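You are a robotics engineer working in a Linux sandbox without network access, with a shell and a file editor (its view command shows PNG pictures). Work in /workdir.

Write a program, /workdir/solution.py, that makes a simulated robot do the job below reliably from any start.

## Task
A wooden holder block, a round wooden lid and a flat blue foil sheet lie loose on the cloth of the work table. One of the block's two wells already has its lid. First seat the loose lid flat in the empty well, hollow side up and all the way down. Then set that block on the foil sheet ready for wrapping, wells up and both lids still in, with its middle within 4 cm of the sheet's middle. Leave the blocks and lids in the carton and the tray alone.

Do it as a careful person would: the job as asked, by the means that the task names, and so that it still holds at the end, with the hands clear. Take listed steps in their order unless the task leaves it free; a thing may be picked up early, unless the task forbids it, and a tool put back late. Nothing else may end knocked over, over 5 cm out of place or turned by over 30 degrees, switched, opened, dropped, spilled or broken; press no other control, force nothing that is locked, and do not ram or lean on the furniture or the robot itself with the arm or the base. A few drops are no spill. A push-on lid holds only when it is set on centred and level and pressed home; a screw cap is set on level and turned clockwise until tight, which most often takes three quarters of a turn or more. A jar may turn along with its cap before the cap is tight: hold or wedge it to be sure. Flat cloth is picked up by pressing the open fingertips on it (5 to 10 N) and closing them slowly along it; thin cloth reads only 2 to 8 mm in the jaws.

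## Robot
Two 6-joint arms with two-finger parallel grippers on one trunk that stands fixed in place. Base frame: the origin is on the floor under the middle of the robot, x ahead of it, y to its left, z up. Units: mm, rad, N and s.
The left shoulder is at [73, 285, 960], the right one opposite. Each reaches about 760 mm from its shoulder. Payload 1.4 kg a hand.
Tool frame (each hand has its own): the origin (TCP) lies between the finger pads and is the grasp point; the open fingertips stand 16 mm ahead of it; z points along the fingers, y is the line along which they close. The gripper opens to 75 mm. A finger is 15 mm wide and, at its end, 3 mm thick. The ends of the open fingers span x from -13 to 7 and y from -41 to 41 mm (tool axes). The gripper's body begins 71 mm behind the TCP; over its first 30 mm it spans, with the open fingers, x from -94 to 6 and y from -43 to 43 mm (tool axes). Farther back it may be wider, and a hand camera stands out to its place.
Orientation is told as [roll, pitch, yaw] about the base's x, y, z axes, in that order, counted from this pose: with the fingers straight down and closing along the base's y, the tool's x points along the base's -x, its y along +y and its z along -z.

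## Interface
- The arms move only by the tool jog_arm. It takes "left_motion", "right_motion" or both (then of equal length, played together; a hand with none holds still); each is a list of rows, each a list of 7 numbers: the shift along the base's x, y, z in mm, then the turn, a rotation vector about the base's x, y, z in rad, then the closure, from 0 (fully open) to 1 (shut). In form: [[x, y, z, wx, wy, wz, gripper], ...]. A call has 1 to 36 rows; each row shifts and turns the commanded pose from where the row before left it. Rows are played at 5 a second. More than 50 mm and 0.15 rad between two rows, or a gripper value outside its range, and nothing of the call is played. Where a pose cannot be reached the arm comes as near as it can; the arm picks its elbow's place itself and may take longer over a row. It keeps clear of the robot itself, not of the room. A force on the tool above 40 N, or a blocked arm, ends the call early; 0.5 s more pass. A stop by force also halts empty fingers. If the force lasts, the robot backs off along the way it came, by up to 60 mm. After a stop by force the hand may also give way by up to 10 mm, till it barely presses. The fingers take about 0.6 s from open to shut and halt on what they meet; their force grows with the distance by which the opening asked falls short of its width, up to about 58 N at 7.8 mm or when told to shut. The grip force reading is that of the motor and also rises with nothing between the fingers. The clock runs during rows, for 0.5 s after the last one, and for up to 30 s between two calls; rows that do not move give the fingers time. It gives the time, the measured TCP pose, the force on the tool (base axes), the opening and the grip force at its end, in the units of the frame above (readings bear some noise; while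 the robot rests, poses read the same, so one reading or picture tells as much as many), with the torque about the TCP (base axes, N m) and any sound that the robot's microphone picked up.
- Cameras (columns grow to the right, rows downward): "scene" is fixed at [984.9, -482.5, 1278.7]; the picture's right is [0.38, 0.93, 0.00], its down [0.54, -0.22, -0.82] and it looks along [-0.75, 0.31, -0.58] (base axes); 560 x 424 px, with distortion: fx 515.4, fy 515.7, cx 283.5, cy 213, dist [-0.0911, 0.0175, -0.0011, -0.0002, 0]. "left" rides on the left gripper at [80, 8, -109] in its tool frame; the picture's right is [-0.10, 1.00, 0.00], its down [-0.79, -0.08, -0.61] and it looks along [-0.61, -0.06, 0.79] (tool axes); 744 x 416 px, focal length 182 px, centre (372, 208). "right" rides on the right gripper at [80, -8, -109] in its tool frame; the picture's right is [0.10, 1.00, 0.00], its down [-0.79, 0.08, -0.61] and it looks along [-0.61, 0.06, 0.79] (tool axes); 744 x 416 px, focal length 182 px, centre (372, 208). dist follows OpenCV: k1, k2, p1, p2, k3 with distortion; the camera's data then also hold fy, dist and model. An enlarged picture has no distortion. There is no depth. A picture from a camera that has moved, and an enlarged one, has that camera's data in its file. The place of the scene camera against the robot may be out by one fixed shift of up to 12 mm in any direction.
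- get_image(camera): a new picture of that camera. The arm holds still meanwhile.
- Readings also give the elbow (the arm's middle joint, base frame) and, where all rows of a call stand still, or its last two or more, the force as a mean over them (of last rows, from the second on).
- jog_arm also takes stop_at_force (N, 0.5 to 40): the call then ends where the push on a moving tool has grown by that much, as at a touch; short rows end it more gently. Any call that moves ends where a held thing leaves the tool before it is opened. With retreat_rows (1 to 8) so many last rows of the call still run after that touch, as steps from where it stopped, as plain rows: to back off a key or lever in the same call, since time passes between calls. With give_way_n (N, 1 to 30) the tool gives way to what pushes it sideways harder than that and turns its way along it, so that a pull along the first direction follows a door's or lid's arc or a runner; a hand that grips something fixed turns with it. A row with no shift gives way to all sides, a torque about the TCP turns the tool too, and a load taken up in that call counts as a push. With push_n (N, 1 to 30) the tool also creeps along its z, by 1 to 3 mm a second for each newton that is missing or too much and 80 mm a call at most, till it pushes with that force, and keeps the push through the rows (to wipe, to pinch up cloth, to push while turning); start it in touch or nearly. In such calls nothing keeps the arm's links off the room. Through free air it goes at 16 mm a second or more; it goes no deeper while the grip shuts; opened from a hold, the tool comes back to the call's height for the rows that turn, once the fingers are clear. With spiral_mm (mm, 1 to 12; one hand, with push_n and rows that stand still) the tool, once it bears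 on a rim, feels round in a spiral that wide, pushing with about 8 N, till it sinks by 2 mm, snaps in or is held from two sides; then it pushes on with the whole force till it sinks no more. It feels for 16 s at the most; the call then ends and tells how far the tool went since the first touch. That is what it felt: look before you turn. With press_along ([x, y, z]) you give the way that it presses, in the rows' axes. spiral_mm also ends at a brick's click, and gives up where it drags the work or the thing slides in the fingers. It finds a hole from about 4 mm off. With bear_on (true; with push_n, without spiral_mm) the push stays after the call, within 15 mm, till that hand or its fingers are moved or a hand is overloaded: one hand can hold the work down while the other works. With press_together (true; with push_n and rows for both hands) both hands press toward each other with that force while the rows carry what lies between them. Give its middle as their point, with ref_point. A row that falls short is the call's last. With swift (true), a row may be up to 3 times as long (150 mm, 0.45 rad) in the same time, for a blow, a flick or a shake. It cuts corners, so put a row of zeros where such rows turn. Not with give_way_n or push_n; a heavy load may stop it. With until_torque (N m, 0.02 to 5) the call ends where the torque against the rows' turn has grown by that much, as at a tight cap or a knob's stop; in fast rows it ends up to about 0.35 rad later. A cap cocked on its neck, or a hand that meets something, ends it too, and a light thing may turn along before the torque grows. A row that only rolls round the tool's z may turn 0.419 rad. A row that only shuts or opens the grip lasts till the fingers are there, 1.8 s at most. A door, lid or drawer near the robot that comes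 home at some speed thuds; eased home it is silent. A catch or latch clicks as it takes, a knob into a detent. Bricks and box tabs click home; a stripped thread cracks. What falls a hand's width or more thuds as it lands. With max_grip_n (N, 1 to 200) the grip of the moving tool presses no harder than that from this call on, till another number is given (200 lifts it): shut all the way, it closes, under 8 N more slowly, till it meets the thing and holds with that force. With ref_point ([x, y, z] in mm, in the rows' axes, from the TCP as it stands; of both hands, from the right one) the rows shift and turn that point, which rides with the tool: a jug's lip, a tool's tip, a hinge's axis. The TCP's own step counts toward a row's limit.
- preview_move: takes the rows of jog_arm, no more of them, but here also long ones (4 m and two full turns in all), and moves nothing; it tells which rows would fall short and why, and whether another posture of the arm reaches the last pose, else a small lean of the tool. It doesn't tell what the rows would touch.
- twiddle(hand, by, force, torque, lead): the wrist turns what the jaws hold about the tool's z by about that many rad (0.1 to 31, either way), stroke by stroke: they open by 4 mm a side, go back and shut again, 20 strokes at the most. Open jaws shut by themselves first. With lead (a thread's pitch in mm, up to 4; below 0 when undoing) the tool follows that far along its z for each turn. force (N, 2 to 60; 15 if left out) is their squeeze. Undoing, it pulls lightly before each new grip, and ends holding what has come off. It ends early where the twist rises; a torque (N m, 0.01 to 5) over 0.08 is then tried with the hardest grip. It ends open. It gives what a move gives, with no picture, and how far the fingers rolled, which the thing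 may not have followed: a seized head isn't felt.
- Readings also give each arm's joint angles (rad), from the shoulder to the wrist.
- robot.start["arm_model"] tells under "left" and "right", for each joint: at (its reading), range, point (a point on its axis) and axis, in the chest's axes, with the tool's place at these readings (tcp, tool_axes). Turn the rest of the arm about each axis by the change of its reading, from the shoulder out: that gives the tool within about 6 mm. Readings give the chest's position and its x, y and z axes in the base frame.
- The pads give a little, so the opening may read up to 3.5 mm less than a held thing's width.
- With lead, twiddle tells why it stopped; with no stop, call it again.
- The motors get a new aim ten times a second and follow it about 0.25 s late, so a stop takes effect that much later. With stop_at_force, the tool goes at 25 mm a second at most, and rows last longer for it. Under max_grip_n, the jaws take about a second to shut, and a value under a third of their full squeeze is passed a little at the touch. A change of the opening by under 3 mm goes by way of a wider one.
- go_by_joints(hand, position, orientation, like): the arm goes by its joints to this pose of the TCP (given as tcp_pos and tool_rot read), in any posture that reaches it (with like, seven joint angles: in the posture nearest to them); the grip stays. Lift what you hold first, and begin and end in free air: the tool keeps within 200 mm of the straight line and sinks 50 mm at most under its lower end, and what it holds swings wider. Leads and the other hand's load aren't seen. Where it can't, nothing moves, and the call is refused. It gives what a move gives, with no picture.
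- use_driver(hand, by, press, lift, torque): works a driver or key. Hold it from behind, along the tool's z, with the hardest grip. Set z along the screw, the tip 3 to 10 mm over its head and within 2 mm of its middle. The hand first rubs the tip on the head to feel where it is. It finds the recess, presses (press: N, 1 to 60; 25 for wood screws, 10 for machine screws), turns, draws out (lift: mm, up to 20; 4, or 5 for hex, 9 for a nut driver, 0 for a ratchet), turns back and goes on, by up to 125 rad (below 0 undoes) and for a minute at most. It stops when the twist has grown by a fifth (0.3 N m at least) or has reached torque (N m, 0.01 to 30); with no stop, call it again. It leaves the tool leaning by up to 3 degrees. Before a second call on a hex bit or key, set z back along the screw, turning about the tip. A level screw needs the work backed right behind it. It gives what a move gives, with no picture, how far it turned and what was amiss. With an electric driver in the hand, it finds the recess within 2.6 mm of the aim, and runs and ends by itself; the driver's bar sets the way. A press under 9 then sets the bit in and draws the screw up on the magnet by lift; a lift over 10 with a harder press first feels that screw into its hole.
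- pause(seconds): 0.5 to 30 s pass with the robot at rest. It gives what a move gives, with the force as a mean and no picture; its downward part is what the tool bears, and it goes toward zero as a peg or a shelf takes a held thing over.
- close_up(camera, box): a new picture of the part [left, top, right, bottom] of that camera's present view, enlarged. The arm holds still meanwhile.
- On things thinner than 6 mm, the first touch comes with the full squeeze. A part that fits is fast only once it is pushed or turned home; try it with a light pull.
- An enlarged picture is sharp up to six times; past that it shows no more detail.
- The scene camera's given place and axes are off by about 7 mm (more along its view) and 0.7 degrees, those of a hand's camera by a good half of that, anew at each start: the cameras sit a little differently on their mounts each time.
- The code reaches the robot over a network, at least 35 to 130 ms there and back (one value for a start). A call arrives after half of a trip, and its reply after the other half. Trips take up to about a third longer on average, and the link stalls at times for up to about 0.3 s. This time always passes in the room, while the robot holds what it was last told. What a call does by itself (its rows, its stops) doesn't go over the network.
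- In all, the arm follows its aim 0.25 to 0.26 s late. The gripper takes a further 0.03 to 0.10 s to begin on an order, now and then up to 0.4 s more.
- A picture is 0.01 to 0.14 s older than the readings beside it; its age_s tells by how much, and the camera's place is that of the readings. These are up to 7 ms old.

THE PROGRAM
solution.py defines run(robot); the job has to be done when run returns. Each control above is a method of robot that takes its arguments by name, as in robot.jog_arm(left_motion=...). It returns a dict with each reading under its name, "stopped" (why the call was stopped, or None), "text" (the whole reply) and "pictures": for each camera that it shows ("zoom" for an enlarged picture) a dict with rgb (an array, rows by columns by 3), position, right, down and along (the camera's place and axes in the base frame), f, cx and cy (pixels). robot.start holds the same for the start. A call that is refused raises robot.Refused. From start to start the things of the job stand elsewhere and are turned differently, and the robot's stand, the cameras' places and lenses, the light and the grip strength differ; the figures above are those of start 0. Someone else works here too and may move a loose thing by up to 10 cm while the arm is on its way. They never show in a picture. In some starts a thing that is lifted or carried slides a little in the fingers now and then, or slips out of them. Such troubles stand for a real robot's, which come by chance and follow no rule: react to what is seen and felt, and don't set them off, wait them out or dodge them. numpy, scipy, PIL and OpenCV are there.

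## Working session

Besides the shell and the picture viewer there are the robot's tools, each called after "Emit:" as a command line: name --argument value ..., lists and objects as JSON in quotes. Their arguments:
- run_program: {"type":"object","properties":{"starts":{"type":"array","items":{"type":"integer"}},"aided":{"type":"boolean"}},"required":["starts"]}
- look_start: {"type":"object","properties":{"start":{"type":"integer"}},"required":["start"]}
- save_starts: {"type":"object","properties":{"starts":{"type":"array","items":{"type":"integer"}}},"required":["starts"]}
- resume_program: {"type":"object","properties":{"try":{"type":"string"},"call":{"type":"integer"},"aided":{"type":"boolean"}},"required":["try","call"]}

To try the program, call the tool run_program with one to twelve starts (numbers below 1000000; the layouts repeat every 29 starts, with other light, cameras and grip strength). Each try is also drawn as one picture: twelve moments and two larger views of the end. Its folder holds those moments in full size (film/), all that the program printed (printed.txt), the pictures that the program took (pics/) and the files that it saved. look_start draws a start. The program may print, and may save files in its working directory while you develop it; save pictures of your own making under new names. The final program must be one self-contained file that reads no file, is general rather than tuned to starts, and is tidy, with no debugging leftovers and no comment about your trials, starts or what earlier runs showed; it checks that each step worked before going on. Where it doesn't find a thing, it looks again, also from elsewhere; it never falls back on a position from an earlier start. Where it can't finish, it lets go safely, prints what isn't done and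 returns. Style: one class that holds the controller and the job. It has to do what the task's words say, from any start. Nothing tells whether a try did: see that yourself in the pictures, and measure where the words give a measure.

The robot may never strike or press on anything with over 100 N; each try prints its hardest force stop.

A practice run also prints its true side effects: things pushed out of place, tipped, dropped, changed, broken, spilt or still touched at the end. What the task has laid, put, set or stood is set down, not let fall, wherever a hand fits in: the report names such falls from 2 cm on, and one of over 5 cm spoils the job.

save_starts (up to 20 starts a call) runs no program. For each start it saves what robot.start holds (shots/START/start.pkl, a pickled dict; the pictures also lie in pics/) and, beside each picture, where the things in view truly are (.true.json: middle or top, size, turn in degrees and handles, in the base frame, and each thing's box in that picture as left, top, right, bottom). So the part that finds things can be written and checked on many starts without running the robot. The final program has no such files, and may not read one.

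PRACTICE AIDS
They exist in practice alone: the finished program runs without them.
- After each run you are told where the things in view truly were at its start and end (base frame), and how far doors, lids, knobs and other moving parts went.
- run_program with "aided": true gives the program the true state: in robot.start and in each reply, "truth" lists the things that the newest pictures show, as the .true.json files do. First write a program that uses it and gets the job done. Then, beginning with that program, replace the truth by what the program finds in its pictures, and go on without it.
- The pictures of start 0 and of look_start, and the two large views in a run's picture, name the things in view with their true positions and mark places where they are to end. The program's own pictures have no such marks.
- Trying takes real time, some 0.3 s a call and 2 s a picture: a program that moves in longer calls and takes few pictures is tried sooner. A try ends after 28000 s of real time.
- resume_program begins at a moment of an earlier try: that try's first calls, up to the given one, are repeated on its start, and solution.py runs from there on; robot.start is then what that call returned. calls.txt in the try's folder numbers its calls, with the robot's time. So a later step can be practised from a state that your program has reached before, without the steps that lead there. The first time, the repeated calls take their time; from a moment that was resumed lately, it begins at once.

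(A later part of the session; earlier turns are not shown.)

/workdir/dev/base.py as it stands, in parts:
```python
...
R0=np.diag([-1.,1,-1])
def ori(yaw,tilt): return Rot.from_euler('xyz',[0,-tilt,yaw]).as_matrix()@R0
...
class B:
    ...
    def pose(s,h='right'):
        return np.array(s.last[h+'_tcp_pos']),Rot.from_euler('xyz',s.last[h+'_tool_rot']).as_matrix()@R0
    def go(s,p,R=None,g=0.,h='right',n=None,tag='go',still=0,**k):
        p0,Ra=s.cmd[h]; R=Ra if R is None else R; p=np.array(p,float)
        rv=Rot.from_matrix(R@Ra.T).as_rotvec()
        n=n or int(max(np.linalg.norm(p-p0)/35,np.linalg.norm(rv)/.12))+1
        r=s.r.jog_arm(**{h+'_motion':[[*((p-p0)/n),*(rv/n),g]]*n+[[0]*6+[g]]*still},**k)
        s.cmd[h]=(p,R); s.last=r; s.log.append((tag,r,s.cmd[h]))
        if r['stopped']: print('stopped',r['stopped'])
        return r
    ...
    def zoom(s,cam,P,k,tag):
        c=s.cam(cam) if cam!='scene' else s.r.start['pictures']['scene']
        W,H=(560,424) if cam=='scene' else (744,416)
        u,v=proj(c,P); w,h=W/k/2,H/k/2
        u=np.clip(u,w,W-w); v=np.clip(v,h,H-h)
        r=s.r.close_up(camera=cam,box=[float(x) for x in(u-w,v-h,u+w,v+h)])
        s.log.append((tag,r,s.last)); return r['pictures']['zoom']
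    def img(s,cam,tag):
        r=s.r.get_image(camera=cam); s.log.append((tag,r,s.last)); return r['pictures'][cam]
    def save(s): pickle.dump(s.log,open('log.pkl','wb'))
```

View /workdir/dev/m.png

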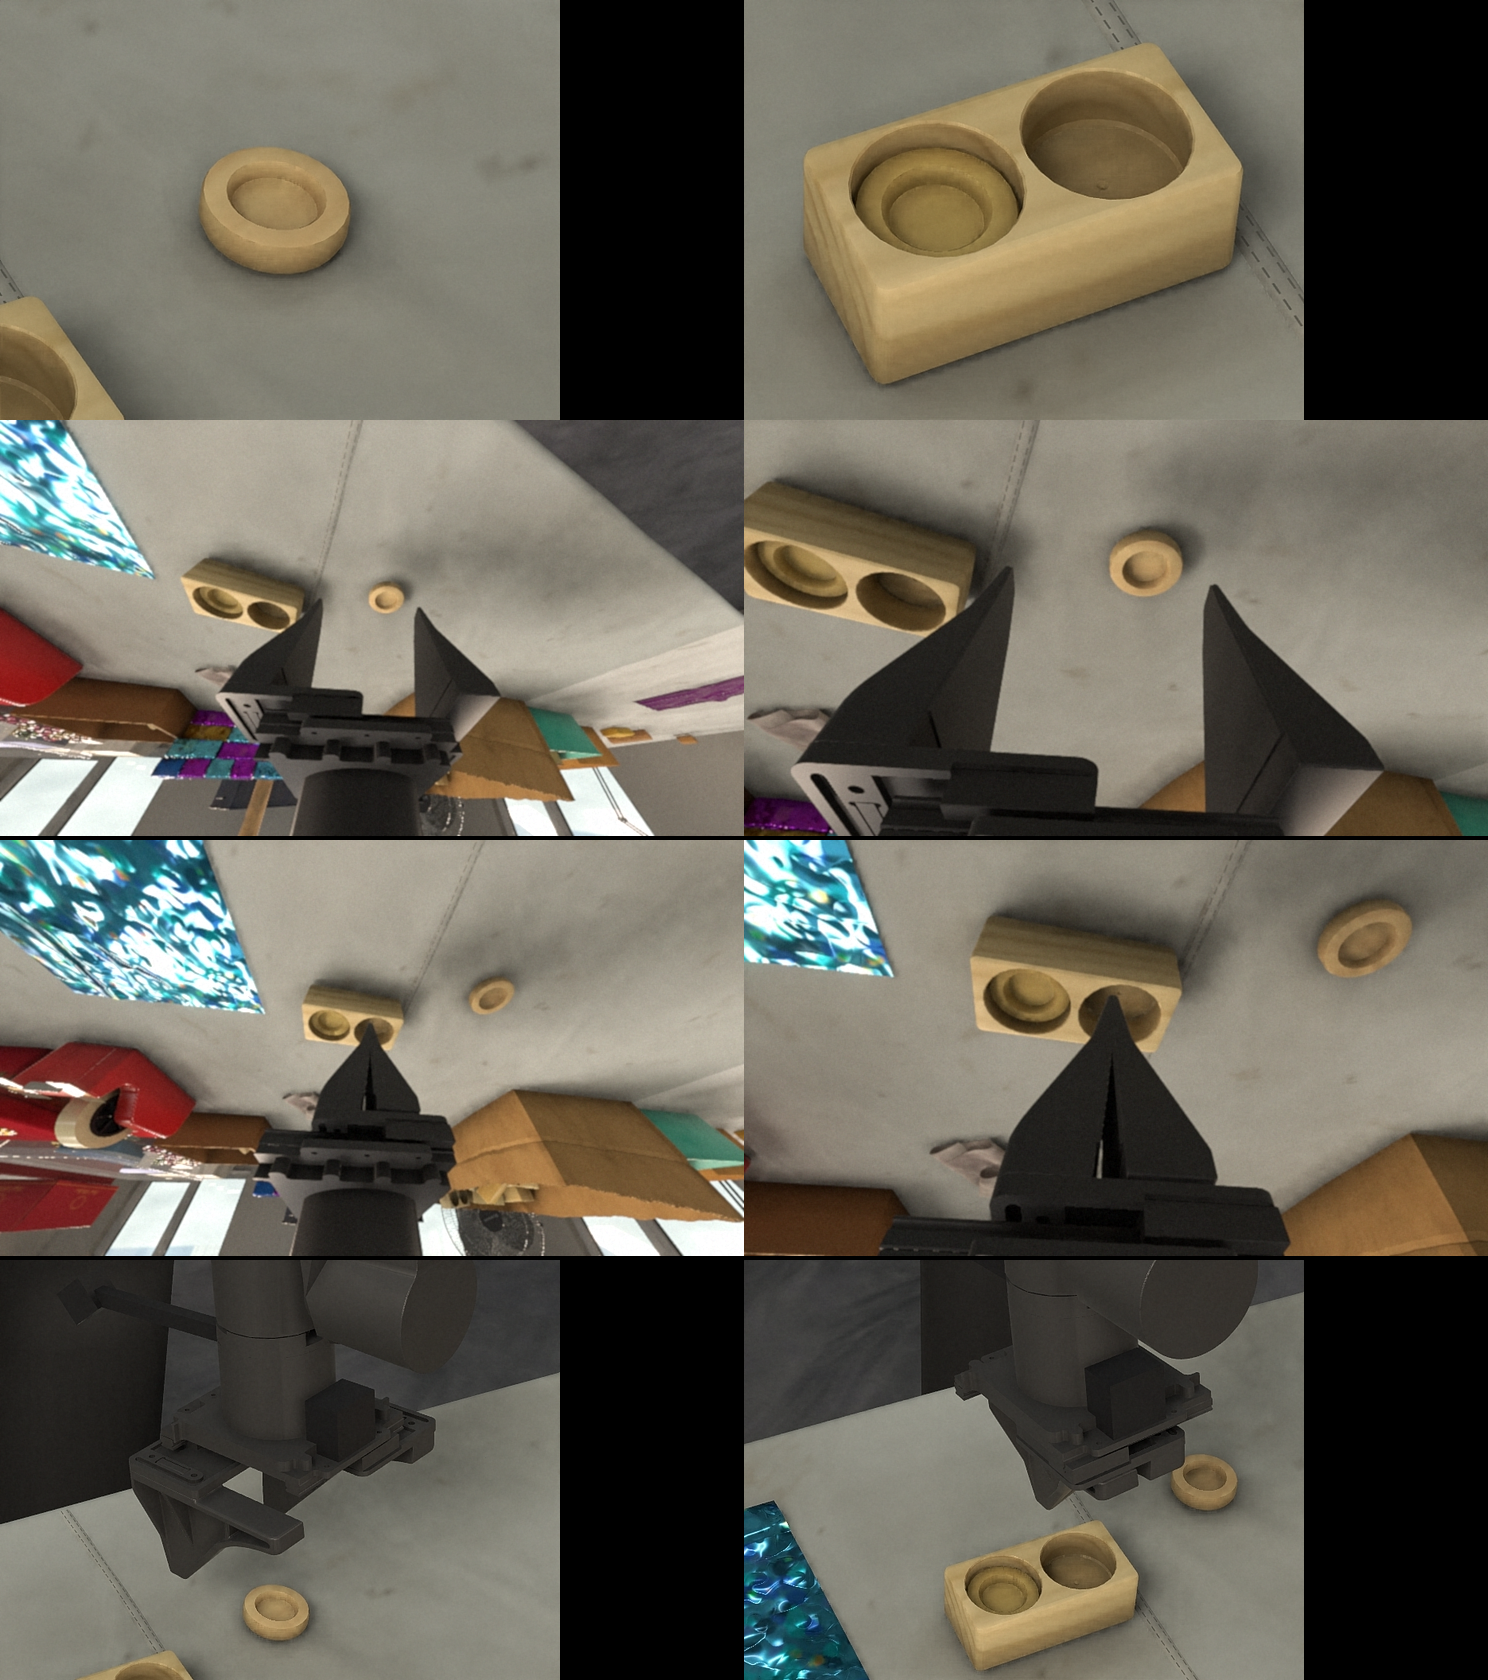

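```bash
cd /workdir; cat > solution.py <<'E'
import sys; sys.path.insert(0,'/workdir/dev')
from base import *
def run(robot):
    b=B(robot)
    b.zoom('scene',b.blk,6,'sblk'); b.zoom('scene',b.lid,6,'slid')
    b.go([280,330,960],h='left')
    w=b.blk+[0,21,0]; yaw=np.arctan2(w[1]+300,w[0]-60)
    yl=np.arctan2(b.lid[1]+300,b.lid[0]-60)
    r=np.hypot(b.lid[1]+300,b.lid[0]-60); t=float(np.clip((r-470)/240,.2,.6))
    b.go([*b.lid[:2],860],ori(yl,t)); b.img('right','wide')
    b.go([*b.lid[:2],810]);
    for g in (0,.4,.8):
        b.go([*b.lid[:2],810],g=g,still=2)
        p,R=b.pose(); b.zoom('right',p,3.5,'fing')
    b.go([*b.lid[:2],770],g=0); b.zoom('right',b.lid,4,'hlid')
    b.go([*b.lid[:2],810],g=0)
    b.go([w[0],w[1],810],ori(yaw,t)); b.zoom('right',b.blk,3,'hblk')
    b.go([w[0],w[1],785],g=.5); b.zoom('right',b.blk,3,'hblk')
    b.zoom('scene',b.blk,6,'sblk2')
    b.go([w[0]-40,w[1],815],g=0)
    b.go([b.blk[0],b.blk[1],800],ori(np.pi/2,0)); b.zoom('right',b.blk,3,'hblk')
    b.img('right','wide2')
    b.save()
E
```

```text
(no output)
```

Emit:
run_program --starts '[0,1,2,3,5,6,7,12,16,20,25,31]' --aided true

```text
start 0: the program ran to its end; ended at 20 s after 24 calls; force stops 0; side effects: none; picture: runs/005_start0/film.png
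truly, at the start (base frame, mm): round wooden lid middle [518.0, -120.0, 725.0], turned -68.0 degrees; block top [565.0, -229.0, 735.0], turned -90.0 degrees; wooden holder block middle [565.0, -250.0, 736.0], turned -90.0 degrees; foil wrapping sheet middle [515.0, -440.0, 721.0], its own corners [[430.0, -355.0, 720.0], [441.0, -531.0, 722.0], [599.0, -525.0, 720.0], [590.0, -346.0, 720.0]], 100% lying open; round wooden lid middle [565.0, -272.0, 740.0], turned -90.0 degrees
truly, at the end (base frame, mm): round wooden lid middle [596.0, -152.0, 725.0], turned -72.0 degrees; block top [565.0, -229.0, 735.0], turned -90.0 degrees; wooden holder block middle [565.0, -250.0, 736.0], turned -90.0 degrees; foil wrapping sheet middle [515.0, -440.0, 721.0], its own corners [[430.0, -355.0, 720.0], [441.0, -531.0, 722.0], [599.0, -525.0, 720.0], [590.0, -346.0, 720.0]], 100% lying open; round wooden lid middle [565.0, -272.0, 740.0], turned -90.0 degrees; dusting rag middle [824.0, -294.0, 727.0], its own corners [[794.0, -341.0, 730.0], [771.0, -331.0, 722.0], [814.0, -273.0, 731.0], [801.0, -249.0, 721.0]], 32% lying open; tape roll middle [760.0, -562.0, 782.0], turned to 0.0 degrees (shut 0.0, open 360.0); tape dispenser middle [766.0, -562.0, 756.0], turned -91.0 degrees
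truly, parts that move: tape roll turns from 0 (shut) to 360 (open) degrees: 0 at the start, 0 to 0 on the way, 0 at the end

start 1: the program ran to its end; ended at 18 s after 24 calls; force stops 0; side effects: none; picture: runs/005_start1/film.png
truly, at the start (base frame, mm): round wooden lid middle [444.0, -108.0, 725.0], turned 3.0 degrees; block top [515.0, -229.0, 735.0], turned -90.0 degrees; wooden holder block middle [515.0, -250.0, 736.0], turned -90.0 degrees; foil wrapping sheet middle [465.0, -440.0, 721.0], its own corners [[380.0, -355.0, 720.0], [391.0, -531.0, 722.0], [549.0, -525.0, 720.0], [540.0, -346.0, 720.0]], 100% lying open; long unfinished wooden box middle [695.0, 450.0, 749.0], turned -90.0 degrees; round wooden lid middle [515.0, -272.0, 740.0], turned -90.0 degrees; wooden holder block middle [685.0, 225.0, 741.0], turned -82.0 degrees; foil wrapping sheet middle [460.0, 700.0, 721.0], its own corners [[388.0, 795.0, 721.0], [374.0, 616.0, 720.0], [534.0, 605.0, 720.0], [545.0, 783.0, 721.0]], 100% lying open; square unfinished wooden box middle [778.0, 408.0, 806.0], turned -90.0 degrees; low unfinished wooden box middle [774.0, 508.0, 806.0], turned -90.0 degrees; wooden holder block middle [783.0, 311.0, 741.0], turned -178.0 degrees; wooden holder block middle [774.0, 265.0, 741.0], turned -179.0 degrees
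truly, at the end (base frame, mm): round wooden lid middle [444.0, -108.0, 725.0], turned 3.0 degrees; block top [515.0, -229.0, 735.0], turned -90.0 degrees; wooden holder block middle [515.0, -250.0, 736.0], turned -90.0 degrees; foil wrapping sheet middle [465.0, -440.0, 721.0], its own corners [[380.0, -355.0, 720.0], [391.0, -531.0, 722.0], [549.0, -525.0, 720.0], [540.0, -346.0, 720.0]], 100% lying open; round wooden lid middle [515.0, -272.0, 740.0], turned -90.0 degrees; dusting rag middle [774.0, -294.0, 727.0], its own corners [[744.0, -341.0, 730.0], [721.0, -330.0, 722.0], [764.0, -273.0, 731.0], [751.0, -249.0, 721.0]], 32% lying open; tape strip middle [636.0, -535.0, 786.0], turned -91.0 degrees; tape strip middle [636.0, -586.0, 786.0], turned -91.0 degrees; tape roll middle [710.0, -561.0, 782.0], turned to 0.0 degrees (shut 0.0, open 360.0); tape dispenser middle [716.0, -562.0, 756.0], turned -91.0 degrees; round wooden lid middle [898.0, -436.0, 746.0], turned -88.0 degrees; wooden holder block middle [775.0, 95.0, 770.0], turned -174.0 degrees; round wooden lid middle [894.0, -471.0, 740.0], turned -7.0 degrees
truly, parts that move: tape roll turns from 0 (shut) to 360 (open) degrees: 0 at the start, 0 to 0 on the way, 0 at the end

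start 2: the program ran to its end; ended at 20 s after 24 calls; force stops 0; side effects: none; picture: runs/005_start2/film.png
truly, at the start (base frame, mm): round wooden lid middle [427.0, -228.0, 725.0], turned 175.0 degrees; block top [515.0, -229.0, 735.0], turned -90.0 degrees; wooden holder block middle [515.0, -250.0, 736.0], turned -90.0 degrees; foil wrapping sheet middle [465.0, -440.0, 721.0], its own corners [[380.0, -355.0, 720.0], [391.0, -531.0, 722.0], [549.0, -525.0, 720.0], [540.0, -346.0, 720.0]], 100% lying open; round wooden lid middle [515.0, -272.0, 740.0], turned -90.0 degrees; tape strip middle [636.0, -535.0, 786.0], turned -91.0 degrees; tape strip middle [636.0, -586.0, 786.0], turned -91.0 degrees; tape roll middle [710.0, -561.0, 782.0], turned to 0.0 degrees (shut 0.0, open 360.0)
truly, at the end (base frame, mm): round wooden lid middle [427.0, -228.0, 725.0], turned 175.0 degrees; block top [515.0, -229.0, 735.0], turned -90.0 degrees; wooden holder block middle [515.0, -250.0, 736.0], turned -90.0 degrees; foil wrapping sheet middle [465.0, -440.0, 721.0], its own corners [[380.0, -355.0, 720.0], [391.0, -531.0, 722.0], [549.0, -525.0, 720.0], [540.0, -346.0, 720.0]], 100% lying open; round wooden lid middle [515.0, -272.0, 740.0], turned -90.0 degrees; dusting rag middle [774.0, -294.0, 727.0], its own corners [[744.0, -341.0, 730.0], [721.0, -330.0, 722.0], [764.0, -273.0, 731.0], [751.0, -249.0, 721.0]], 32% lying open; tape strip middle [636.0, -535.0, 786.0], turned -91.0 degrees; tape strip middle [636.0, -586.0, 786.0], turned -91.0 degrees; tape roll middle [710.0, -561.0, 782.0], turned to 0.0 degrees (shut 0.0, open 360.0); tape dispenser middle [716.0, -562.0, 756.0], turned -91.0 degrees
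truly, parts that move: tape roll turns from 0 (shut) to 360 (open) degrees: 0 at the start, 0 to 0 on the way, 0 at the end

start 3: the program ran to its end; ended at 18 s after 24 calls; force stops 0; side effects: none; picture: runs/005_start3/film.png
truly, at the start (base frame, mm): round wooden lid middle [548.0, -64.0, 725.0], turned -22.0 degrees; block top [515.0, -229.0, 735.0], turned -90.0 degrees; wooden holder block middle [515.0, -250.0, 736.0], turned -90.0 degrees; foil wrapping sheet middle [465.0, -440.0, 721.0], its own corners [[380.0, -355.0, 720.0], [391.0, -531.0, 722.0], [549.0, -525.0, 720.0], [540.0, -346.0, 720.0]], 100% lying open; round wooden lid middle [515.0, -272.0, 740.0], turned -90.0 degrees; tape strip middle [636.0, -535.0, 786.0], turned -91.0 degrees; tape strip middle [635.0, -586.0, 786.0], turned -91.0 degrees; tape roll middle [710.0, -562.0, 782.0], turned to 0.0 degrees (shut 0.0, open 360.0); foil wrapping sheet middle [460.0, 700.0, 721.0], its own corners [[388.0, 795.0, 721.0], [375.0, 616.0, 720.0], [534.0, 605.0, 720.0], [545.0, 783.0, 721.0]], 100% lying open
truly, at the end (base frame, mm): round wooden lid middle [548.0, -64.0, 725.0], turned -22.0 degrees; block top [515.0, -229.0, 735.0], turned -90.0 degrees; wooden holder block middle [515.0, -250.0, 736.0], turned -90.0 degrees; foil wrapping sheet middle [465.0, -440.0, 721.0], its own corners [[380.0, -355.0, 720.0], [391.0, -531.0, 722.0], [549.0, -525.0, 720.0], [540.0, -346.0, 720.0]], 100% lying open; round wooden lid middle [515.0, -272.0, 740.0], turned -90.0 degrees; dusting rag middle [774.0, -294.0, 727.0], its own corners [[744.0, -341.0, 730.0], [721.0, -331.0, 722.0], [764.0, -273.0, 731.0], [751.0, -249.0, 721.0]], 32% lying open; tape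 strip middle [636.0, -535.0, 786.0], turned -91.0 degrees; tape strip middle [635.0, -586.0, 786.0], turned -91.0 degrees; tape roll middle [710.0, -562.0, 782.0], turned to 0.0 degrees (shut 0.0, open 360.0); tape dispenser middle [716.0, -562.0, 756.0], turned -91.0 degrees; round wooden lid middle [898.0, -436.0, 746.0], turned -88.0 degrees; round wooden lid middle [883.0, -485.0, 729.0], turned -91.0 degrees; round wooden lid middle [894.0, -471.0, 740.0], turned -7.0 degrees; round wooden lid middle [882.0, -493.0, 749.0], turned -82.0 degrees
truly, parts that move: tape roll turns from 0 (shut) to 360 (open) degrees: 0 at the start, 0 to 0 on the way, 0 at the end

start 5: the program ran to its end; ended at 19 s after 24 calls; force stops 0; side effects: none; picture: runs/005_start5/film.png
truly, at the start (base frame, mm): round wooden lid middle [448.0, -63.0, 725.0], turned -159.0 degrees; block top [515.0, -279.0, 735.0], turned -90.0 degrees; wooden holder block middle [515.0, -300.0, 736.0], turned -90.0 degrees; foil wrapping sheet middle [465.0, -490.0, 721.0], its own corners [[380.0, -405.0, 720.0], [391.0, -581.0, 722.0], [549.0, -575.0, 720.0], [540.0, -396.0, 720.0]], 100% lying open; long unfinished wooden box middle [695.0, 400.0, 749.0], turned -90.0 degrees; foil wrapping sheet middle [460.0, 650.0, 721.0], its own corners [[388.0, 745.0, 721.0], [374.0, 566.0, 720.0], [534.0, 555.0, 720.0], [545.0, 733.0, 721.0]], 100% lying open; round wooden lid middle [515.0, -322.0, 740.0], turned -90.0 degrees; wooden holder block middle [685.0, 175.0, 741.0], turned -82.0 degrees; square unfinished wooden box middle [778.0, 358.0, 806.0], turned -90.0 degrees; low unfinished wooden box middle [774.0, 458.0, 806.0], turned -90.0 degrees; square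 unfinished wooden box middle [778.0, 358.0, 751.0], turned -90.0 degrees; low unfinished wooden box middle [774.0, 458.0, 751.0], turned -90.0 degrees; wooden holder block middle [783.0, 261.0, 741.0], turned -178.0 degrees; wooden holder block middle [774.0, 215.0, 741.0], turned -179.0 degrees
truly, at the end (base frame, mm): round wooden lid middle [448.0, -63.0, 725.0], turned -159.0 degrees; block top [515.0, -279.0, 735.0], turned -90.0 degrees; wooden holder block middle [515.0, -300.0, 736.0], turned -90.0 degrees; foil wrapping sheet middle [465.0, -490.0, 721.0], its own corners [[380.0, -405.0, 720.0], [391.0, -581.0, 722.0], [549.0, -575.0, 720.0], [540.0, -396.0, 720.0]], 100% lying open; round wooden lid middle [515.0, -322.0, 740.0], turned -90.0 degrees; dusting rag middle [774.0, -344.0, 727.0], its own corners [[744.0, -391.0, 730.0], [721.0, -380.0, 722.0], [764.0, -323.0, 731.0], [751.0, -299.0, 721.0]], 32% lying open; tape strip middle [636.0, -585.0, 786.0], turned -91.0 degrees; tape strip middle [636.0, -636.0, 786.0], turned -91.0 degrees; tape roll middle [710.0, -611.0, 782.0], turned to 0.0 degrees (shut 0.0, open 360.0); tape dispenser middle [716.0, -612.0, 756.0], turned -91.0 degrees; wooden holder block middle [775.0, 45.0, 770.0], turned -174.0 degrees; foil wrapping sheet middle [460.0, 650.0, 721.0], its own corners [[388.0, 745.0, 721.0], [374.0, 566.0, 720.0], [534.0, 555.0, 720.0], [545.0, 733.0, 721.0]], 100% lying open
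truly, parts that move: tape roll turns from 0 (shut) to 360 (open) degrees: 0 at the start, 0 to 0 on the way, 0 at the end

start 6: the program ran to its end; ended at 20 s after 24 calls; force stops 0; side effects: none; picture: runs/005_start6/film.png
truly, at the start (base frame, mm): round wooden lid middle [525.0, -44.0, 725.0], turned -20.0 degrees; block top [565.0, -279.0, 735.0], turned -90.0 degrees; wooden holder block middle [565.0, -300.0, 736.0], turned -90.0 degrees; foil wrapping sheet middle [515.0, -490.0, 721.0], its own corners [[430.0, -405.0, 720.0], [441.0, -581.0, 722.0], [599.0, -575.0, 720.0], [590.0, -396.0, 720.0]], 100% lying open; foil wrapping sheet middle [510.0, 650.0, 721.0], its own corners [[438.0, 745.0, 721.0], [425.0, 566.0, 720.0], [584.0, 555.0, 720.0], [595.0, 733.0, 721.0]], 100% lying open; round wooden lid middle [565.0, -322.0, 740.0], turned -90.0 degrees; long unfinished wooden box middle [745.0, 400.0, 749.0], turned -90.0 degrees; wooden holder block middle [735.0, 175.0, 741.0], turned -82.0 degrees; square unfinished wooden box middle [828.0, 358.0, 806.0], turned -90.0 degrees; low unfinished wooden box middle [824.0, 458.0, 806.0], turned -90.0 degrees
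truly, at the end (base frame, mm): round wooden lid middle [525.0, -44.0, 725.0], turned -20.0 degrees; block top [565.0, -279.0, 735.0], turned -90.0 degrees; wooden holder block middle [565.0, -300.0, 736.0], turned -90.0 degrees; foil wrapping sheet middle [515.0, -490.0, 721.0], its own corners [[430.0, -405.0, 720.0], [441.0, -581.0, 722.0], [599.0, -575.0, 720.0], [590.0, -396.0, 720.0]], 100% lying open; round wooden lid middle [565.0, -322.0, 740.0], turned -90.0 degrees; dusting rag middle [824.0, -344.0, 727.0], its own corners [[794.0, -391.0, 730.0], [771.0, -381.0, 722.0], [814.0, -323.0, 731.0], [801.0, -299.0, 721.0]], 32% lying open; tape strip middle [686.0, -585.0, 786.0], turned -91.0 degrees; tape strip middle [685.0, -636.0, 786.0], turned -91.0 degrees; tape roll middle [760.0, -612.0, 782.0], turned to 0.0 degrees (shut 0.0, open 360.0); tape dispenser middle [766.0, -612.0, 756.0], turned -91.0 degrees; wooden holder block middle [825.0, 45.0, 770.0], turned -174.0 degrees
truly, parts that move: tape roll turns from 0 (shut) to 360 (open) degrees: 0 at the start, 0 to 0 on the way, 0 at the end

start 7: the program ran to its end; ended at 19 s after 24 calls; force stops 0; side effects: none; picture: runs/005_start7/film.png
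truly, at the start (base frame, mm): round wooden lid middle [384.0, -189.0, 725.0], turned 140.0 degrees; block top [465.0, -179.0, 735.0], turned -90.0 degrees; wooden holder block middle [465.0, -200.0, 736.0], turned -90.0 degrees; foil wrapping sheet middle [415.0, -390.0, 721.0], its own corners [[330.0, -305.0, 720.0], [341.0, -481.0, 722.0], [499.0, -475.0, 720.0], [490.0, -296.0, 720.0]], 100% lying open; round wooden lid middle [465.0, -222.0, 740.0], turned -90.0 degrees; tape strip middle [586.0, -485.0, 786.0], turned -91.0 degrees; tape strip middle [586.0, -536.0, 786.0], turned -91.0 degrees
truly, at the end (base frame, mm): round wooden lid middle [391.0, -129.0, 725.0], turned 139.0 degrees; block top [465.0, -179.0, 735.0], turned -90.0 degrees; wooden holder block middle [465.0, -200.0, 736.0], turned -90.0 degrees; foil wrapping sheet middle [415.0, -390.0, 721.0], its own corners [[330.0, -305.0, 720.0], [341.0, -481.0, 722.0], [499.0, -475.0, 720.0], [490.0, -296.0, 720.0]], 100% lying open; round wooden lid middle [465.0, -222.0, 740.0], turned -90.0 degrees; dusting rag middle [724.0, -244.0, 727.0], its own corners [[694.0, -291.0, 730.0], [671.0, -280.0, 722.0], [714.0, -223.0, 731.0], [701.0, -199.0, 721.0]], 32% lying open; tape strip middle [586.0, -485.0, 786.0], turned -91.0 degrees; tape strip middle [586.0, -536.0, 786.0], turned -91.0 degrees; tape roll middle [660.0, -511.0, 782.0], turned to 0.0 degrees (shut 0.0, open 360.0); tape dispenser middle [666.0, -512.0, 756.0], turned -91.0 degrees
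truly, parts that move: tape roll turns from 0 (shut) to 360 (open) degrees: 0 at the start, 0 to 0 on the way, 0 at the end

start 12: the program ran to its end; ended at 21 s after 24 calls; force stops 0; side effects: none; picture: runs/005_start12/film.png
truly, at the start (base frame, mm): round wooden lid middle [341.0, -72.0, 725.0], turned -13.0 degrees; block top [465.0, -229.0, 735.0], turned -90.0 degrees; wooden holder block middle [465.0, -250.0, 736.0], turned -90.0 degrees; foil wrapping sheet middle [415.0, -440.0, 721.0], its own corners [[330.0, -355.0, 720.0], [341.0, -531.0, 722.0], [499.0, -525.0, 720.0], [490.0, -346.0, 720.0]], 100% lying open; round wooden lid middle [465.0, -272.0, 740.0], turned -90.0 degrees; tape strip middle [586.0, -535.0, 786.0], turned -91.0 degrees; tape strip middle [585.0, -586.0, 786.0], turned -91.0 degrees; tape roll middle [660.0, -562.0, 782.0], turned to 0.0 degrees (shut 0.0, open 360.0)
truly, at the end (base frame, mm): round wooden lid middle [341.0, -72.0, 725.0], turned -13.0 degrees; block top [465.0, -229.0, 735.0], turned -90.0 degrees; wooden holder block middle [465.0, -250.0, 736.0], turned -90.0 degrees; foil wrapping sheet middle [415.0, -440.0, 721.0], its own corners [[330.0, -355.0, 720.0], [341.0, -531.0, 722.0], [499.0, -525.0, 720.0], [490.0, -346.0, 720.0]], 100% lying open; round wooden lid middle [465.0, -272.0, 740.0], turned -90.0 degrees; dusting rag middle [724.0, -294.0, 727.0], its own corners [[694.0, -341.0, 730.0], [671.0, -331.0, 722.0], [714.0, -273.0, 731.0], [701.0, -249.0, 721.0]], 32% lying open; tape strip middle [586.0, -535.0, 786.0], turned -91.0 degrees; tape strip middle [585.0, -586.0, 786.0], turned -91.0 degrees; tape roll middle [660.0, -562.0, 782.0], turned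 to 0.0 degrees (shut 0.0, open 360.0); tape dispenser middle [666.0, -562.0, 756.0], turned -91.0 degrees
truly, parts that move: tape roll turns from 0 (shut) to 360 (open) degrees: 0 at the start, 0 to 0 on the way, 0 at the end

start 16: the program ran to its end; ended at 20 s after 24 calls; force stops 0; side effects: none; picture: runs/005_start16/film.png
truly, at the start (base frame, mm): round wooden lid middle [554.0, -8.0, 725.0], turned 150.0 degrees; block top [515.0, -229.0, 735.0], turned -90.0 degrees; wooden holder block middle [515.0, -250.0, 736.0], turned -90.0 degrees; foil wrapping sheet middle [465.0, -440.0, 721.0], its own corners [[380.0, -355.0, 720.0], [391.0, -531.0, 722.0], [549.0, -525.0, 720.0], [540.0, -346.0, 720.0]], 100% lying open; round wooden lid middle [515.0, -272.0, 740.0], turned -90.0 degrees; long unfinished wooden box middle [695.0, 450.0, 749.0], turned -90.0 degrees; foil wrapping sheet middle [460.0, 700.0, 721.0], its own corners [[388.0, 795.0, 721.0], [374.0, 616.0, 720.0], [534.0, 605.0, 720.0], [545.0, 783.0, 721.0]], 100% lying open; wooden holder block middle [685.0, 225.0, 741.0], turned -82.0 degrees; square unfinished wooden box middle [778.0, 408.0, 806.0], turned -90.0 degrees; low unfinished wooden box middle [774.0, 508.0, 806.0], turned -90.0 degrees; square unfinished wooden box middle [778.0, 408.0, 751.0], turned -90.0 degrees; low unfinished wooden box middle [774.0, 508.0, 751.0], turned -90.0 degrees; wooden holder block middle [774.0, 265.0, 741.0], turned -179.0 degrees
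truly, at the end (base frame, mm): round wooden lid middle [554.0, -8.0, 725.0], turned 150.0 degrees; block top [515.0, -229.0, 735.0], turned -90.0 degrees; wooden holder block middle [515.0, -250.0, 736.0], turned -90.0 degrees; foil wrapping sheet middle [465.0, -440.0, 721.0], its own corners [[380.0, -355.0, 720.0], [391.0, -531.0, 722.0], [549.0, -525.0, 720.0], [540.0, -346.0, 720.0]], 100% lying open; round wooden lid middle [515.0, -272.0, 740.0], turned -90.0 degrees; dusting rag middle [774.0, -294.0, 727.0], its own corners [[744.0, -341.0, 730.0], [721.0, -330.0, 722.0], [764.0, -273.0, 731.0], [751.0, -249.0, 721.0]], 32% lying open; tape roll middle [710.0, -561.0, 782.0], turned to 0.0 degrees (shut 0.0, open 360.0); tape dispenser middle [716.0, -562.0, 756.0], turned -91.0 degrees; wooden holder block middle [775.0, 95.0, 770.0], turned -174.0 degrees; round wooden lid middle [894.0, -471.0, 740.0], turned -7.0 degrees; round wooden lid middle [882.0, -493.0, 749.0], turned -82.0 degrees
truly, parts that move: tape roll turns from 0 (shut) to 360 (open) degrees: 0 at the start, 0 to 0 on the way, 0 at the end

start 20: the program ran to its end; ended at 20 s after 24 calls; force stops 0; side effects: none; picture: runs/005_start20/film.png
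truly, at the start (base frame, mm): round wooden lid middle [545.0, 49.0, 725.0], turned 86.0 degrees; block top [515.0, -179.0, 735.0], turned -90.0 degrees; wooden holder block middle [515.0, -200.0, 736.0], turned -90.0 degrees; foil wrapping sheet middle [465.0, -390.0, 721.0], its own corners [[380.0, -305.0, 720.0], [391.0, -481.0, 722.0], [549.0, -475.0, 720.0], [540.0, -296.0, 720.0]], 100% lying open; round wooden lid middle [515.0, -222.0, 740.0], turned -90.0 degrees
truly, at the end (base frame, mm): round wooden lid middle [545.0, 49.0, 725.0], turned 86.0 degrees; block top [515.0, -179.0, 735.0], turned -90.0 degrees; wooden holder block middle [515.0, -200.0, 736.0], turned -90.0 degrees; foil wrapping sheet middle [465.0, -390.0, 721.0], its own corners [[380.0, -305.0, 720.0], [391.0, -481.0, 722.0], [549.0, -475.0, 720.0], [540.0, -296.0, 720.0]], 100% lying open; round wooden lid middle [515.0, -222.0, 740.0], turned -90.0 degrees; dusting rag middle [774.0, -244.0, 727.0], its own corners [[744.0, -291.0, 730.0], [721.0, -281.0, 722.0], [764.0, -223.0, 731.0], [751.0, -199.0, 721.0]], 32% lying open; tape strip middle [636.0, -485.0, 786.0], turned -91.0 degrees; tape strip middle [635.0, -536.0, 786.0], turned -91.0 degrees; tape roll middle [710.0, -512.0, 782.0], turned to 0.0 degrees (shut 0.0, open 360.0); tape dispenser middle [716.0, -512.0, 756.0], turned -91.0 degrees; wooden holder block middle [775.0, 145.0, 770.0], turned -174.0 degrees; round wooden lid middle [882.0, -443.0, 749.0], turned -82.0 degrees; round wooden lid middle [894.0, -421.0, 740.0], turned -7.0 degrees
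truly, parts that move: tape roll turns from 0 (shut) to 360 (open) degrees: 0 at the start, 0 to 0 on the way, 0 at the end

start 25: the program ran to its end; ended at 20 s after 24 calls; force stops 0; side effects: none; picture: runs/005_start25/film.png
truly, at the start (base frame, mm): round wooden lid middle [609.0, -82.0, 725.0], turned -91.0 degrees; block top [565.0, -229.0, 735.0], turned -90.0 degrees; wooden holder block middle [565.0, -250.0, 736.0], turned -90.0 degrees; foil wrapping sheet middle [515.0, -440.0, 721.0], its own corners [[430.0, -355.0, 720.0], [441.0, -531.0, 722.0], [599.0, -525.0, 720.0], [590.0, -346.0, 720.0]], 100% lying open; round wooden lid middle [565.0, -272.0, 740.0], turned -90.0 degrees; foil wrapping sheet middle [510.0, 700.0, 721.0], its own corners [[438.0, 795.0, 721.0], [424.0, 616.0, 720.0], [584.0, 605.0, 720.0], [595.0, 783.0, 721.0]], 100% lying open; long unfinished wooden box middle [745.0, 450.0, 749.0], turned -90.0 degrees; square unfinished wooden box middle [828.0, 408.0, 806.0], turned -90.0 degrees
truly, at the end (base frame, mm): round wooden lid middle [609.0, -82.0, 725.0], turned -91.0 degrees; block top [565.0, -229.0, 735.0], turned -90.0 degrees; wooden holder block middle [565.0, -250.0, 736.0], turned -90.0 degrees; foil wrapping sheet middle [515.0, -440.0, 721.0], its own corners [[430.0, -355.0, 720.0], [441.0, -531.0, 722.0], [599.0, -525.0, 720.0], [590.0, -346.0, 720.0]], 100% lying open; round wooden lid middle [565.0, -272.0, 740.0], turned -90.0 degrees; dusting rag middle [824.0, -294.0, 727.0], its own corners [[794.0, -341.0, 730.0], [771.0, -330.0, 722.0], [814.0, -273.0, 731.0], [801.0, -249.0, 721.0]], 32% lying open; tape strip middle [686.0, -535.0, 786.0], turned -91.0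 degrees; tape roll middle [760.0, -561.0, 782.0], turned to 0.0 degrees (shut 0.0, open 360.0); tape dispenser middle [766.0, -562.0, 756.0], turned -91.0 degrees; wooden holder block middle [825.0, 95.0, 770.0], turned -174.0 degrees
truly, parts that move: tape roll turns from 0 (shut) to 360 (open) degrees: 0 at the start, 0 to 0 on the way, 0 at the end

start 31: the program ran to its end; ended at 20 s after 24 calls; force stops 0; side effects: none; picture: runs/005_start31/film.png
truly, at the start (base frame, mm): round wooden lid middle [427.0, -228.0, 725.0], turned 175.0 degrees; block top [515.0, -229.0, 735.0], turned -90.0 degrees; wooden holder block middle [515.0, -250.0, 736.0], turned -90.0 degrees; foil wrapping sheet middle [465.0, -440.0, 721.0], its own corners [[380.0, -355.0, 720.0], [391.0, -531.0, 722.0], [549.0, -525.0, 720.0], [540.0, -346.0, 720.0]], 100% lying open; round wooden lid middle [515.0, -272.0, 740.0], turned -90.0 degrees; tape strip middle [636.0, -535.0, 786.0], turned -91.0 degrees; tape strip middle [636.0, -586.0, 786.0], turned -91.0 degrees
truly, at the end (base frame, mm): round wooden lid middle [427.0, -228.0, 725.0], turned 175.0 degrees; block top [515.0, -229.0, 735.0], turned -90.0 degrees; wooden holder block middle [515.0, -250.0, 736.0], turned -90.0 degrees; foil wrapping sheet middle [465.0, -440.0, 721.0], its own corners [[380.0, -355.0, 720.0], [391.0, -531.0, 722.0], [549.0, -525.0, 720.0], [540.0, -346.0, 720.0]], 100% lying open; round wooden lid middle [515.0, -272.0, 740.0], turned -90.0 degrees; dusting rag middle [774.0, -294.0, 727.0], its own corners [[744.0, -341.0, 730.0], [721.0, -330.0, 722.0], [764.0, -273.0, 731.0], [751.0, -249.0, 721.0]], 32% lying open; tape strip middle [636.0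, -535.0, 786.0], turned -91.0 degrees; tape strip middle [636.0, -586.0, 786.0], turned -91.0 degrees; tape roll middle [710.0, -561.0, 782.0], turned to 0.0 degrees (shut 0.0, open 360.0); tape dispenser middle [716.0, -562.0, 756.0], turned -91.0 degrees; wooden holder block middle [775.0, 95.0, 770.0], turned -174.0 degrees
truly, parts that move: tape roll turns from 0 (shut) to 360 (open) degrees: 0 at the start, 0 to 0 on the way, 0 at the end
```

```bash
cd /workdir; cat > dev/show.py <<'E'
import sys,pickle,cv2,numpy as np
def tile(ims,n,out='/workdir/dev/m.png',sc=1):
    ims=[cv2.resize(i,None,fx=sc,fy=sc,interpolation=cv2.INTER_AREA) for i in ims]
    h=max(i.shape[0] for i in ims); w=max(i.shape[1] for i in ims)
    ims=[cv2.copyMakeBorder(i,0,h-i.shape[0],0,w-i.shape[1],0) for i in ims]
    while len(ims)%n: ims.append(np.zeros_like(ims[0]))
    cv2.imwrite(out,np.vstack([np.hstack(ims[i:i+n]) for i in range(0,len(ims),n)])[:,:,::-1])
def pics(run,tags):
    L=pickle.load(open(f'/workdir/runs/{run}/log.pkl','rb'))
    return [(list(r['pictures'].values())[0],c,tag) for tag,r,c in L if tag in tags]
E
python3 -c "
import sys; sys.path.insert(0,'dev')
from show import *
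ims=[]
for s in (1,5,25):
    P=pics(f'005_start{s}',['sblk','fing','hlid','hblk'])
    ims+=[P[i][0]['rgb'] for i in (0,2,4,6,7)]
ims=[ims[j*5+i] for i in range(5) for j in range(3)]
tile(ims,3,sc=.75)
"
```

```text
(no output)
```

View /workdir/dev/m.png

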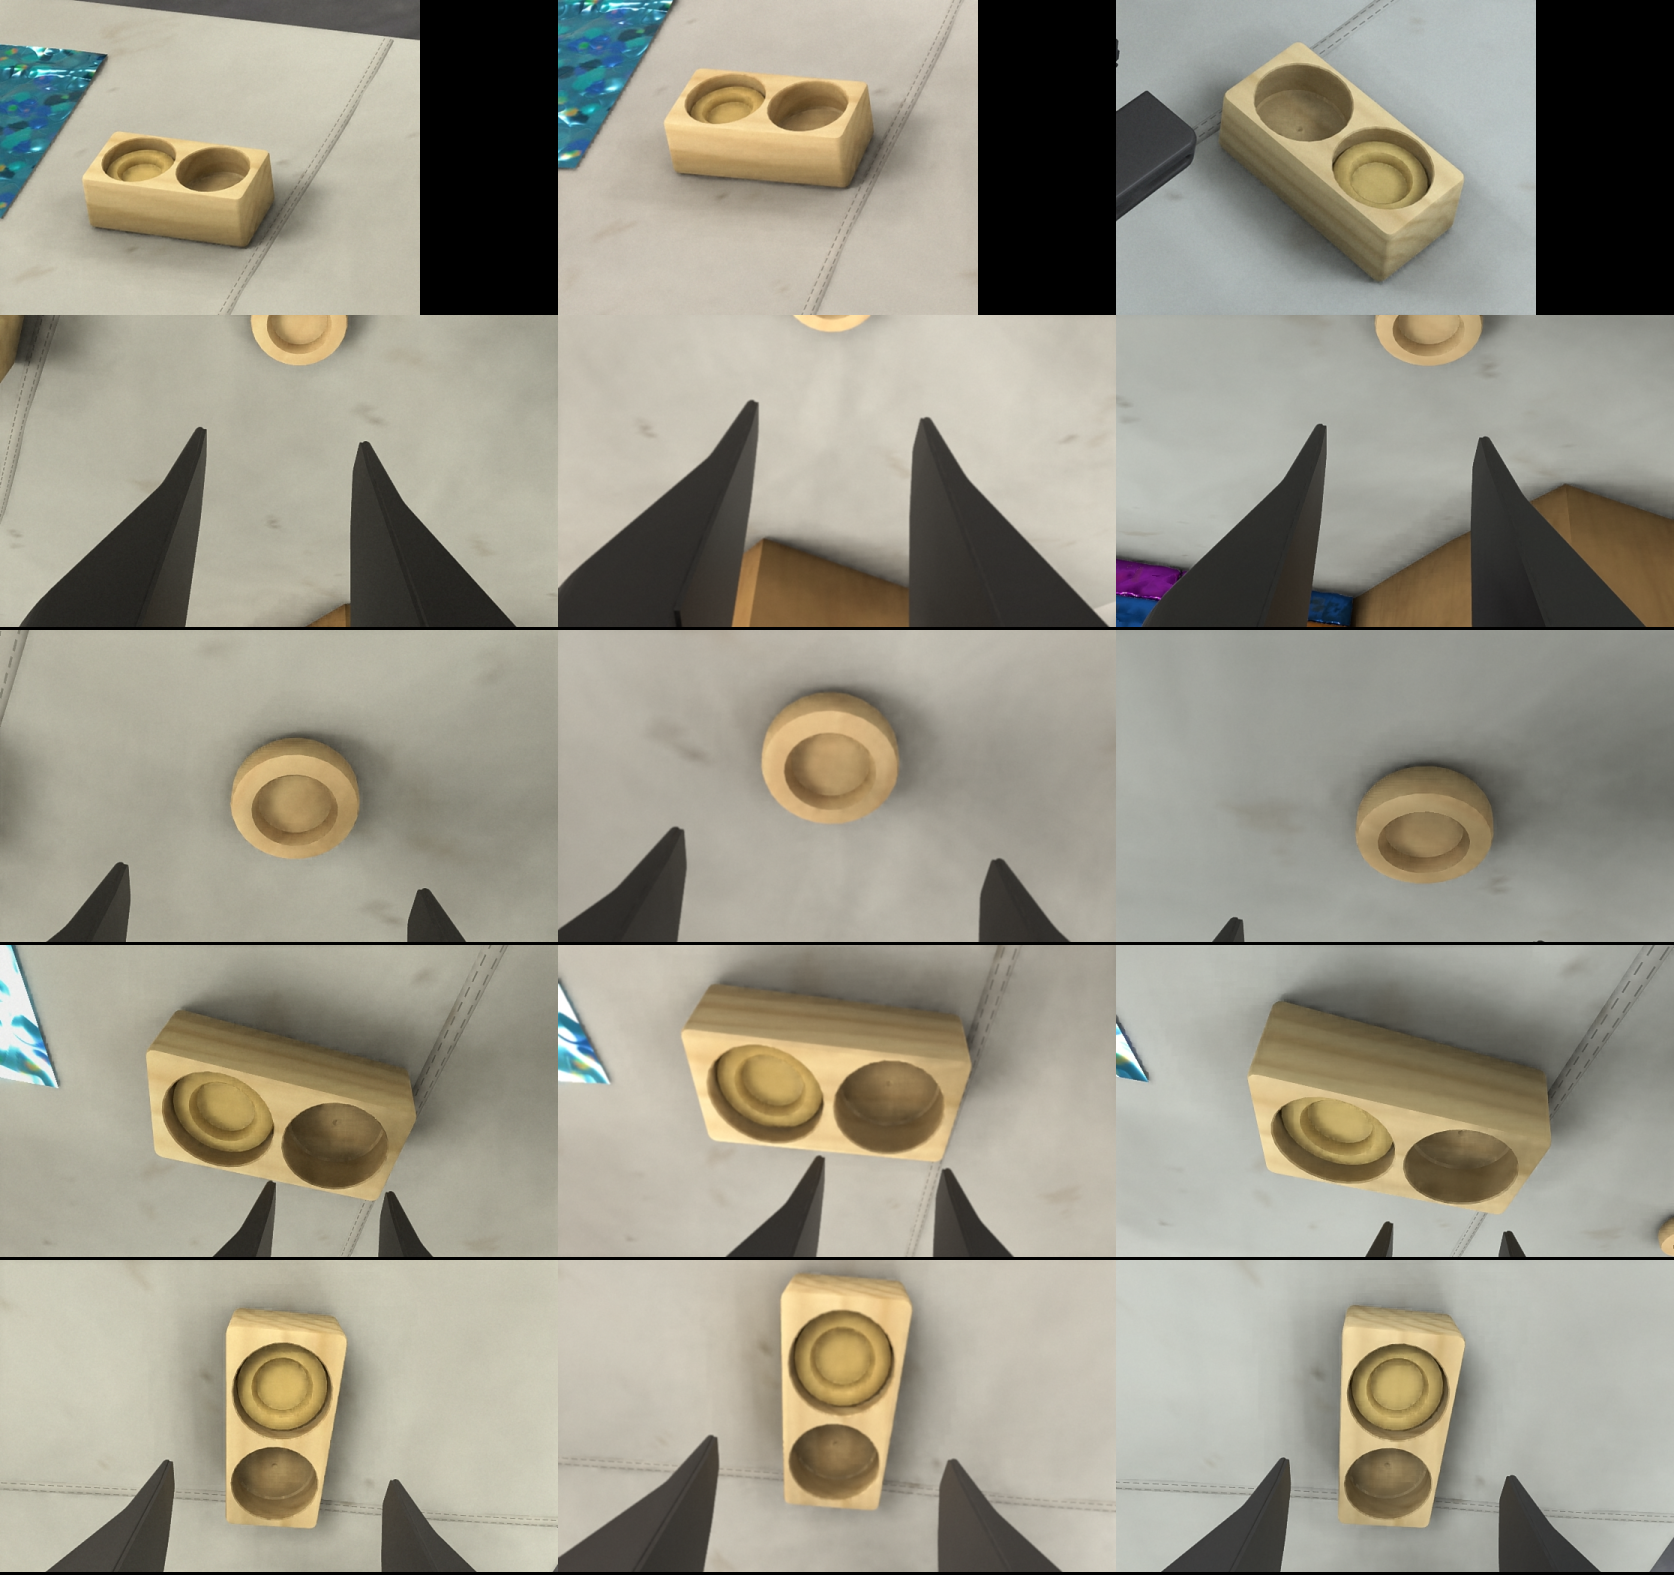

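```bash
cd /workdir; cat > dev/a2.py <<'E'
import sys; sys.path.insert(0,'/workdir/dev')
from show import *
from base import *
np.set_printoptions(precision=2,suppress=True,linewidth=200)
def tips(p,pos,R):
    g=cv2.GaussianBlur(p['rgb'].astype(np.float32).max(2),(0,0),.7)
    thr=.6*np.median(g[:200])
    m=(g<thr).astype(np.uint8)
    C=np.array([p['right'],p['down'],p['along']])
    n,lab,st,_=cv2.connectedComponentsWithStats(m)
    cs,_=cv2.findContours(m,cv2.RETR_EXTERNAL,cv2.CHAIN_APPROX_NONE)
    pts=np.vstack([c[:,0] for c in cs if cv2.contourArea(c)>2000]).astype(float)
    ray=np.c_[(pts[:,0]-p['cx'])/p['f'],(pts[:,1]-p['cy'])/p['f'],np.ones(len(pts))]@C@R
    ang=np.arctan2(-ray[:,0],ray[:,2]); lat=ray[:,1]/np.hypot(ray[:,0],ray[:,2])
    cam=(p['position']-pos)@R
    out=[]
    for sg in(-1,1):
        k=((lat+cam[1]/145)*sg>0)&(abs(lat+cam[1]/145)<.33)&(ang>.42)
        a0=ang[k].min(); kk=k&(ang<a0+.006)
        out.append((a0,(lat[kk].min()+lat[kk].max())/2))
    return cam,np.array(out)
for s in [0,1,2,3,5,6,7,12,16,20,25,31]:
    rows=[]
    for p,c,tag in pics(f'005_start{s}',['fing']):
        R=Rot.from_euler('xyz',c['right_tool_rot']).as_matrix()@R0
        cam,o=tips(p,np.array(c['right_tcp_pos']),R)
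        rows.append((c['right_gripper_width'],o[0,0],o[1,0],o[1,1]-o[0,1],o[:,1].mean()))
    rows=np.array(rows)
    k,b=np.polyfit(rows[:,3],rows[:,0],1)
    a=rows[:,1:3].mean()
    print(s,'f',round(p['f']/3.5),cam,p['along']@R,rows[:,0],'d %.1f off %.2f'%(k,b),(rows[:,1]-rows[:,2])*k,(rows[:,1]-rows[0,1])*k,'tip',cam+k*np.array([-np.sin(a),rows[:,4].mean(),np.cos(a)]))
E
python3 dev/a2.py
```

```text
0 f 182 [  79.83   -7.35 -109.43] [-0.61  0.06  0.79] [75.  45.  14.9] d 282.2 off -87.97 [-27.74 -27.71 -27.48] [ 0.   -0.02  0.31] tip [-47.83 -14.94 142.25]
1 f 182 [  79.67   -7.15 -109.31] [-0.61  0.06  0.79] [75. 45. 15.] d 139.5 off -3.06 [-0.31 -0.12 -0.2 ] [0.   0.01 0.28] tip [5.7  1.62 8.98]
2 f 182 [  80.64   -8.75 -109.76] [-0.61  0.06  0.79] [74.9 45.1 15. ] d 2242.7 off -494.74 [-100.01  -72.61  -73.33] [ 0.   13.71 15.82] tip [-920.56 -109.15 1897.11]
3 f 182 [  80.44   -8.73 -109.79] [-0.61  0.06  0.79] [75. 45. 15.] d 142.7 off -3.25 [0.09 0.14 0.02] [ 0.   -0.03  0.23] tip [ 9.82  0.98 14.18]
5 f 182 [  79.51   -8.66 -109.75] [-0.61  0.06  0.79] [75. 45. 15.] d 132.6 off -3.08 [-0.94 -0.52 -0.24] [0.   0.24 0.47] tip [15.08 -1.39  6.12]
6 f 182 [  79.33   -7.11 -109.39] [-0.61  0.06  0.79] [75.  45.1 15. ] d 134.8 off -2.93 [0.2  0.15 0.06] [0.   0.12 0.13] tip [12.21 -0.2   7.55]
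7 f 182 [  79.69   -8.89 -109.58] [-0.61  0.06  0.79] [74.9 45.1 14.9] d -6689.6 off 1744.82 [406.18 409.27 413.27] [-0.   -0.32  0.26] tip [ 2993.41   360.89 -6131.28]
12 f 182 [  79.6    -7.06 -109.33] [-0.61  0.06  0.79] [75. 45. 15.] d 144.9 off -3.09 [0.2  0.04 0.16] [ 0.   -0.06 -0.04] tip [ 2.99  6.05 13.67]
16 f 182 [  79.15   -7.97 -109.41] [-0.61  0.06  0.79] [75. 45. 15.] d 147.3 off -3.10 [ 0.3   0.04 -0.01] [ 0.   -0.18 -0.06] tip [ 4.19 -2.14 17.4 ]
20 f 182 [  79.75   -8.71 -109.76] [-0.61  0.06  0.79] [74.9 44.8 14.8] d 139.7 off -3.38 [0.13 0.15 0.03] [ 0.    0.27 -0.13] tip [ 5.49 -6.11  8.55]
25 f 182 [  80.75   -7.41 -110.1 ] [-0.61  0.06  0.79] [75. 45. 15.] d 139.6 off -3.00 [0.74 0.37 0.04] [ 0.   -0.26 -0.4 ] tip [7.55 2.07 8.82]
31 f 182 [  81.21   -7.43 -109.77] [-0.61  0.06  0.79] [75. 45. 15.] d 838.2 off -205.16 [-30.98 -39.71 -38.67] [ 0.    3.72 13.91] tip [-316.62  -58.01  628.04]
```

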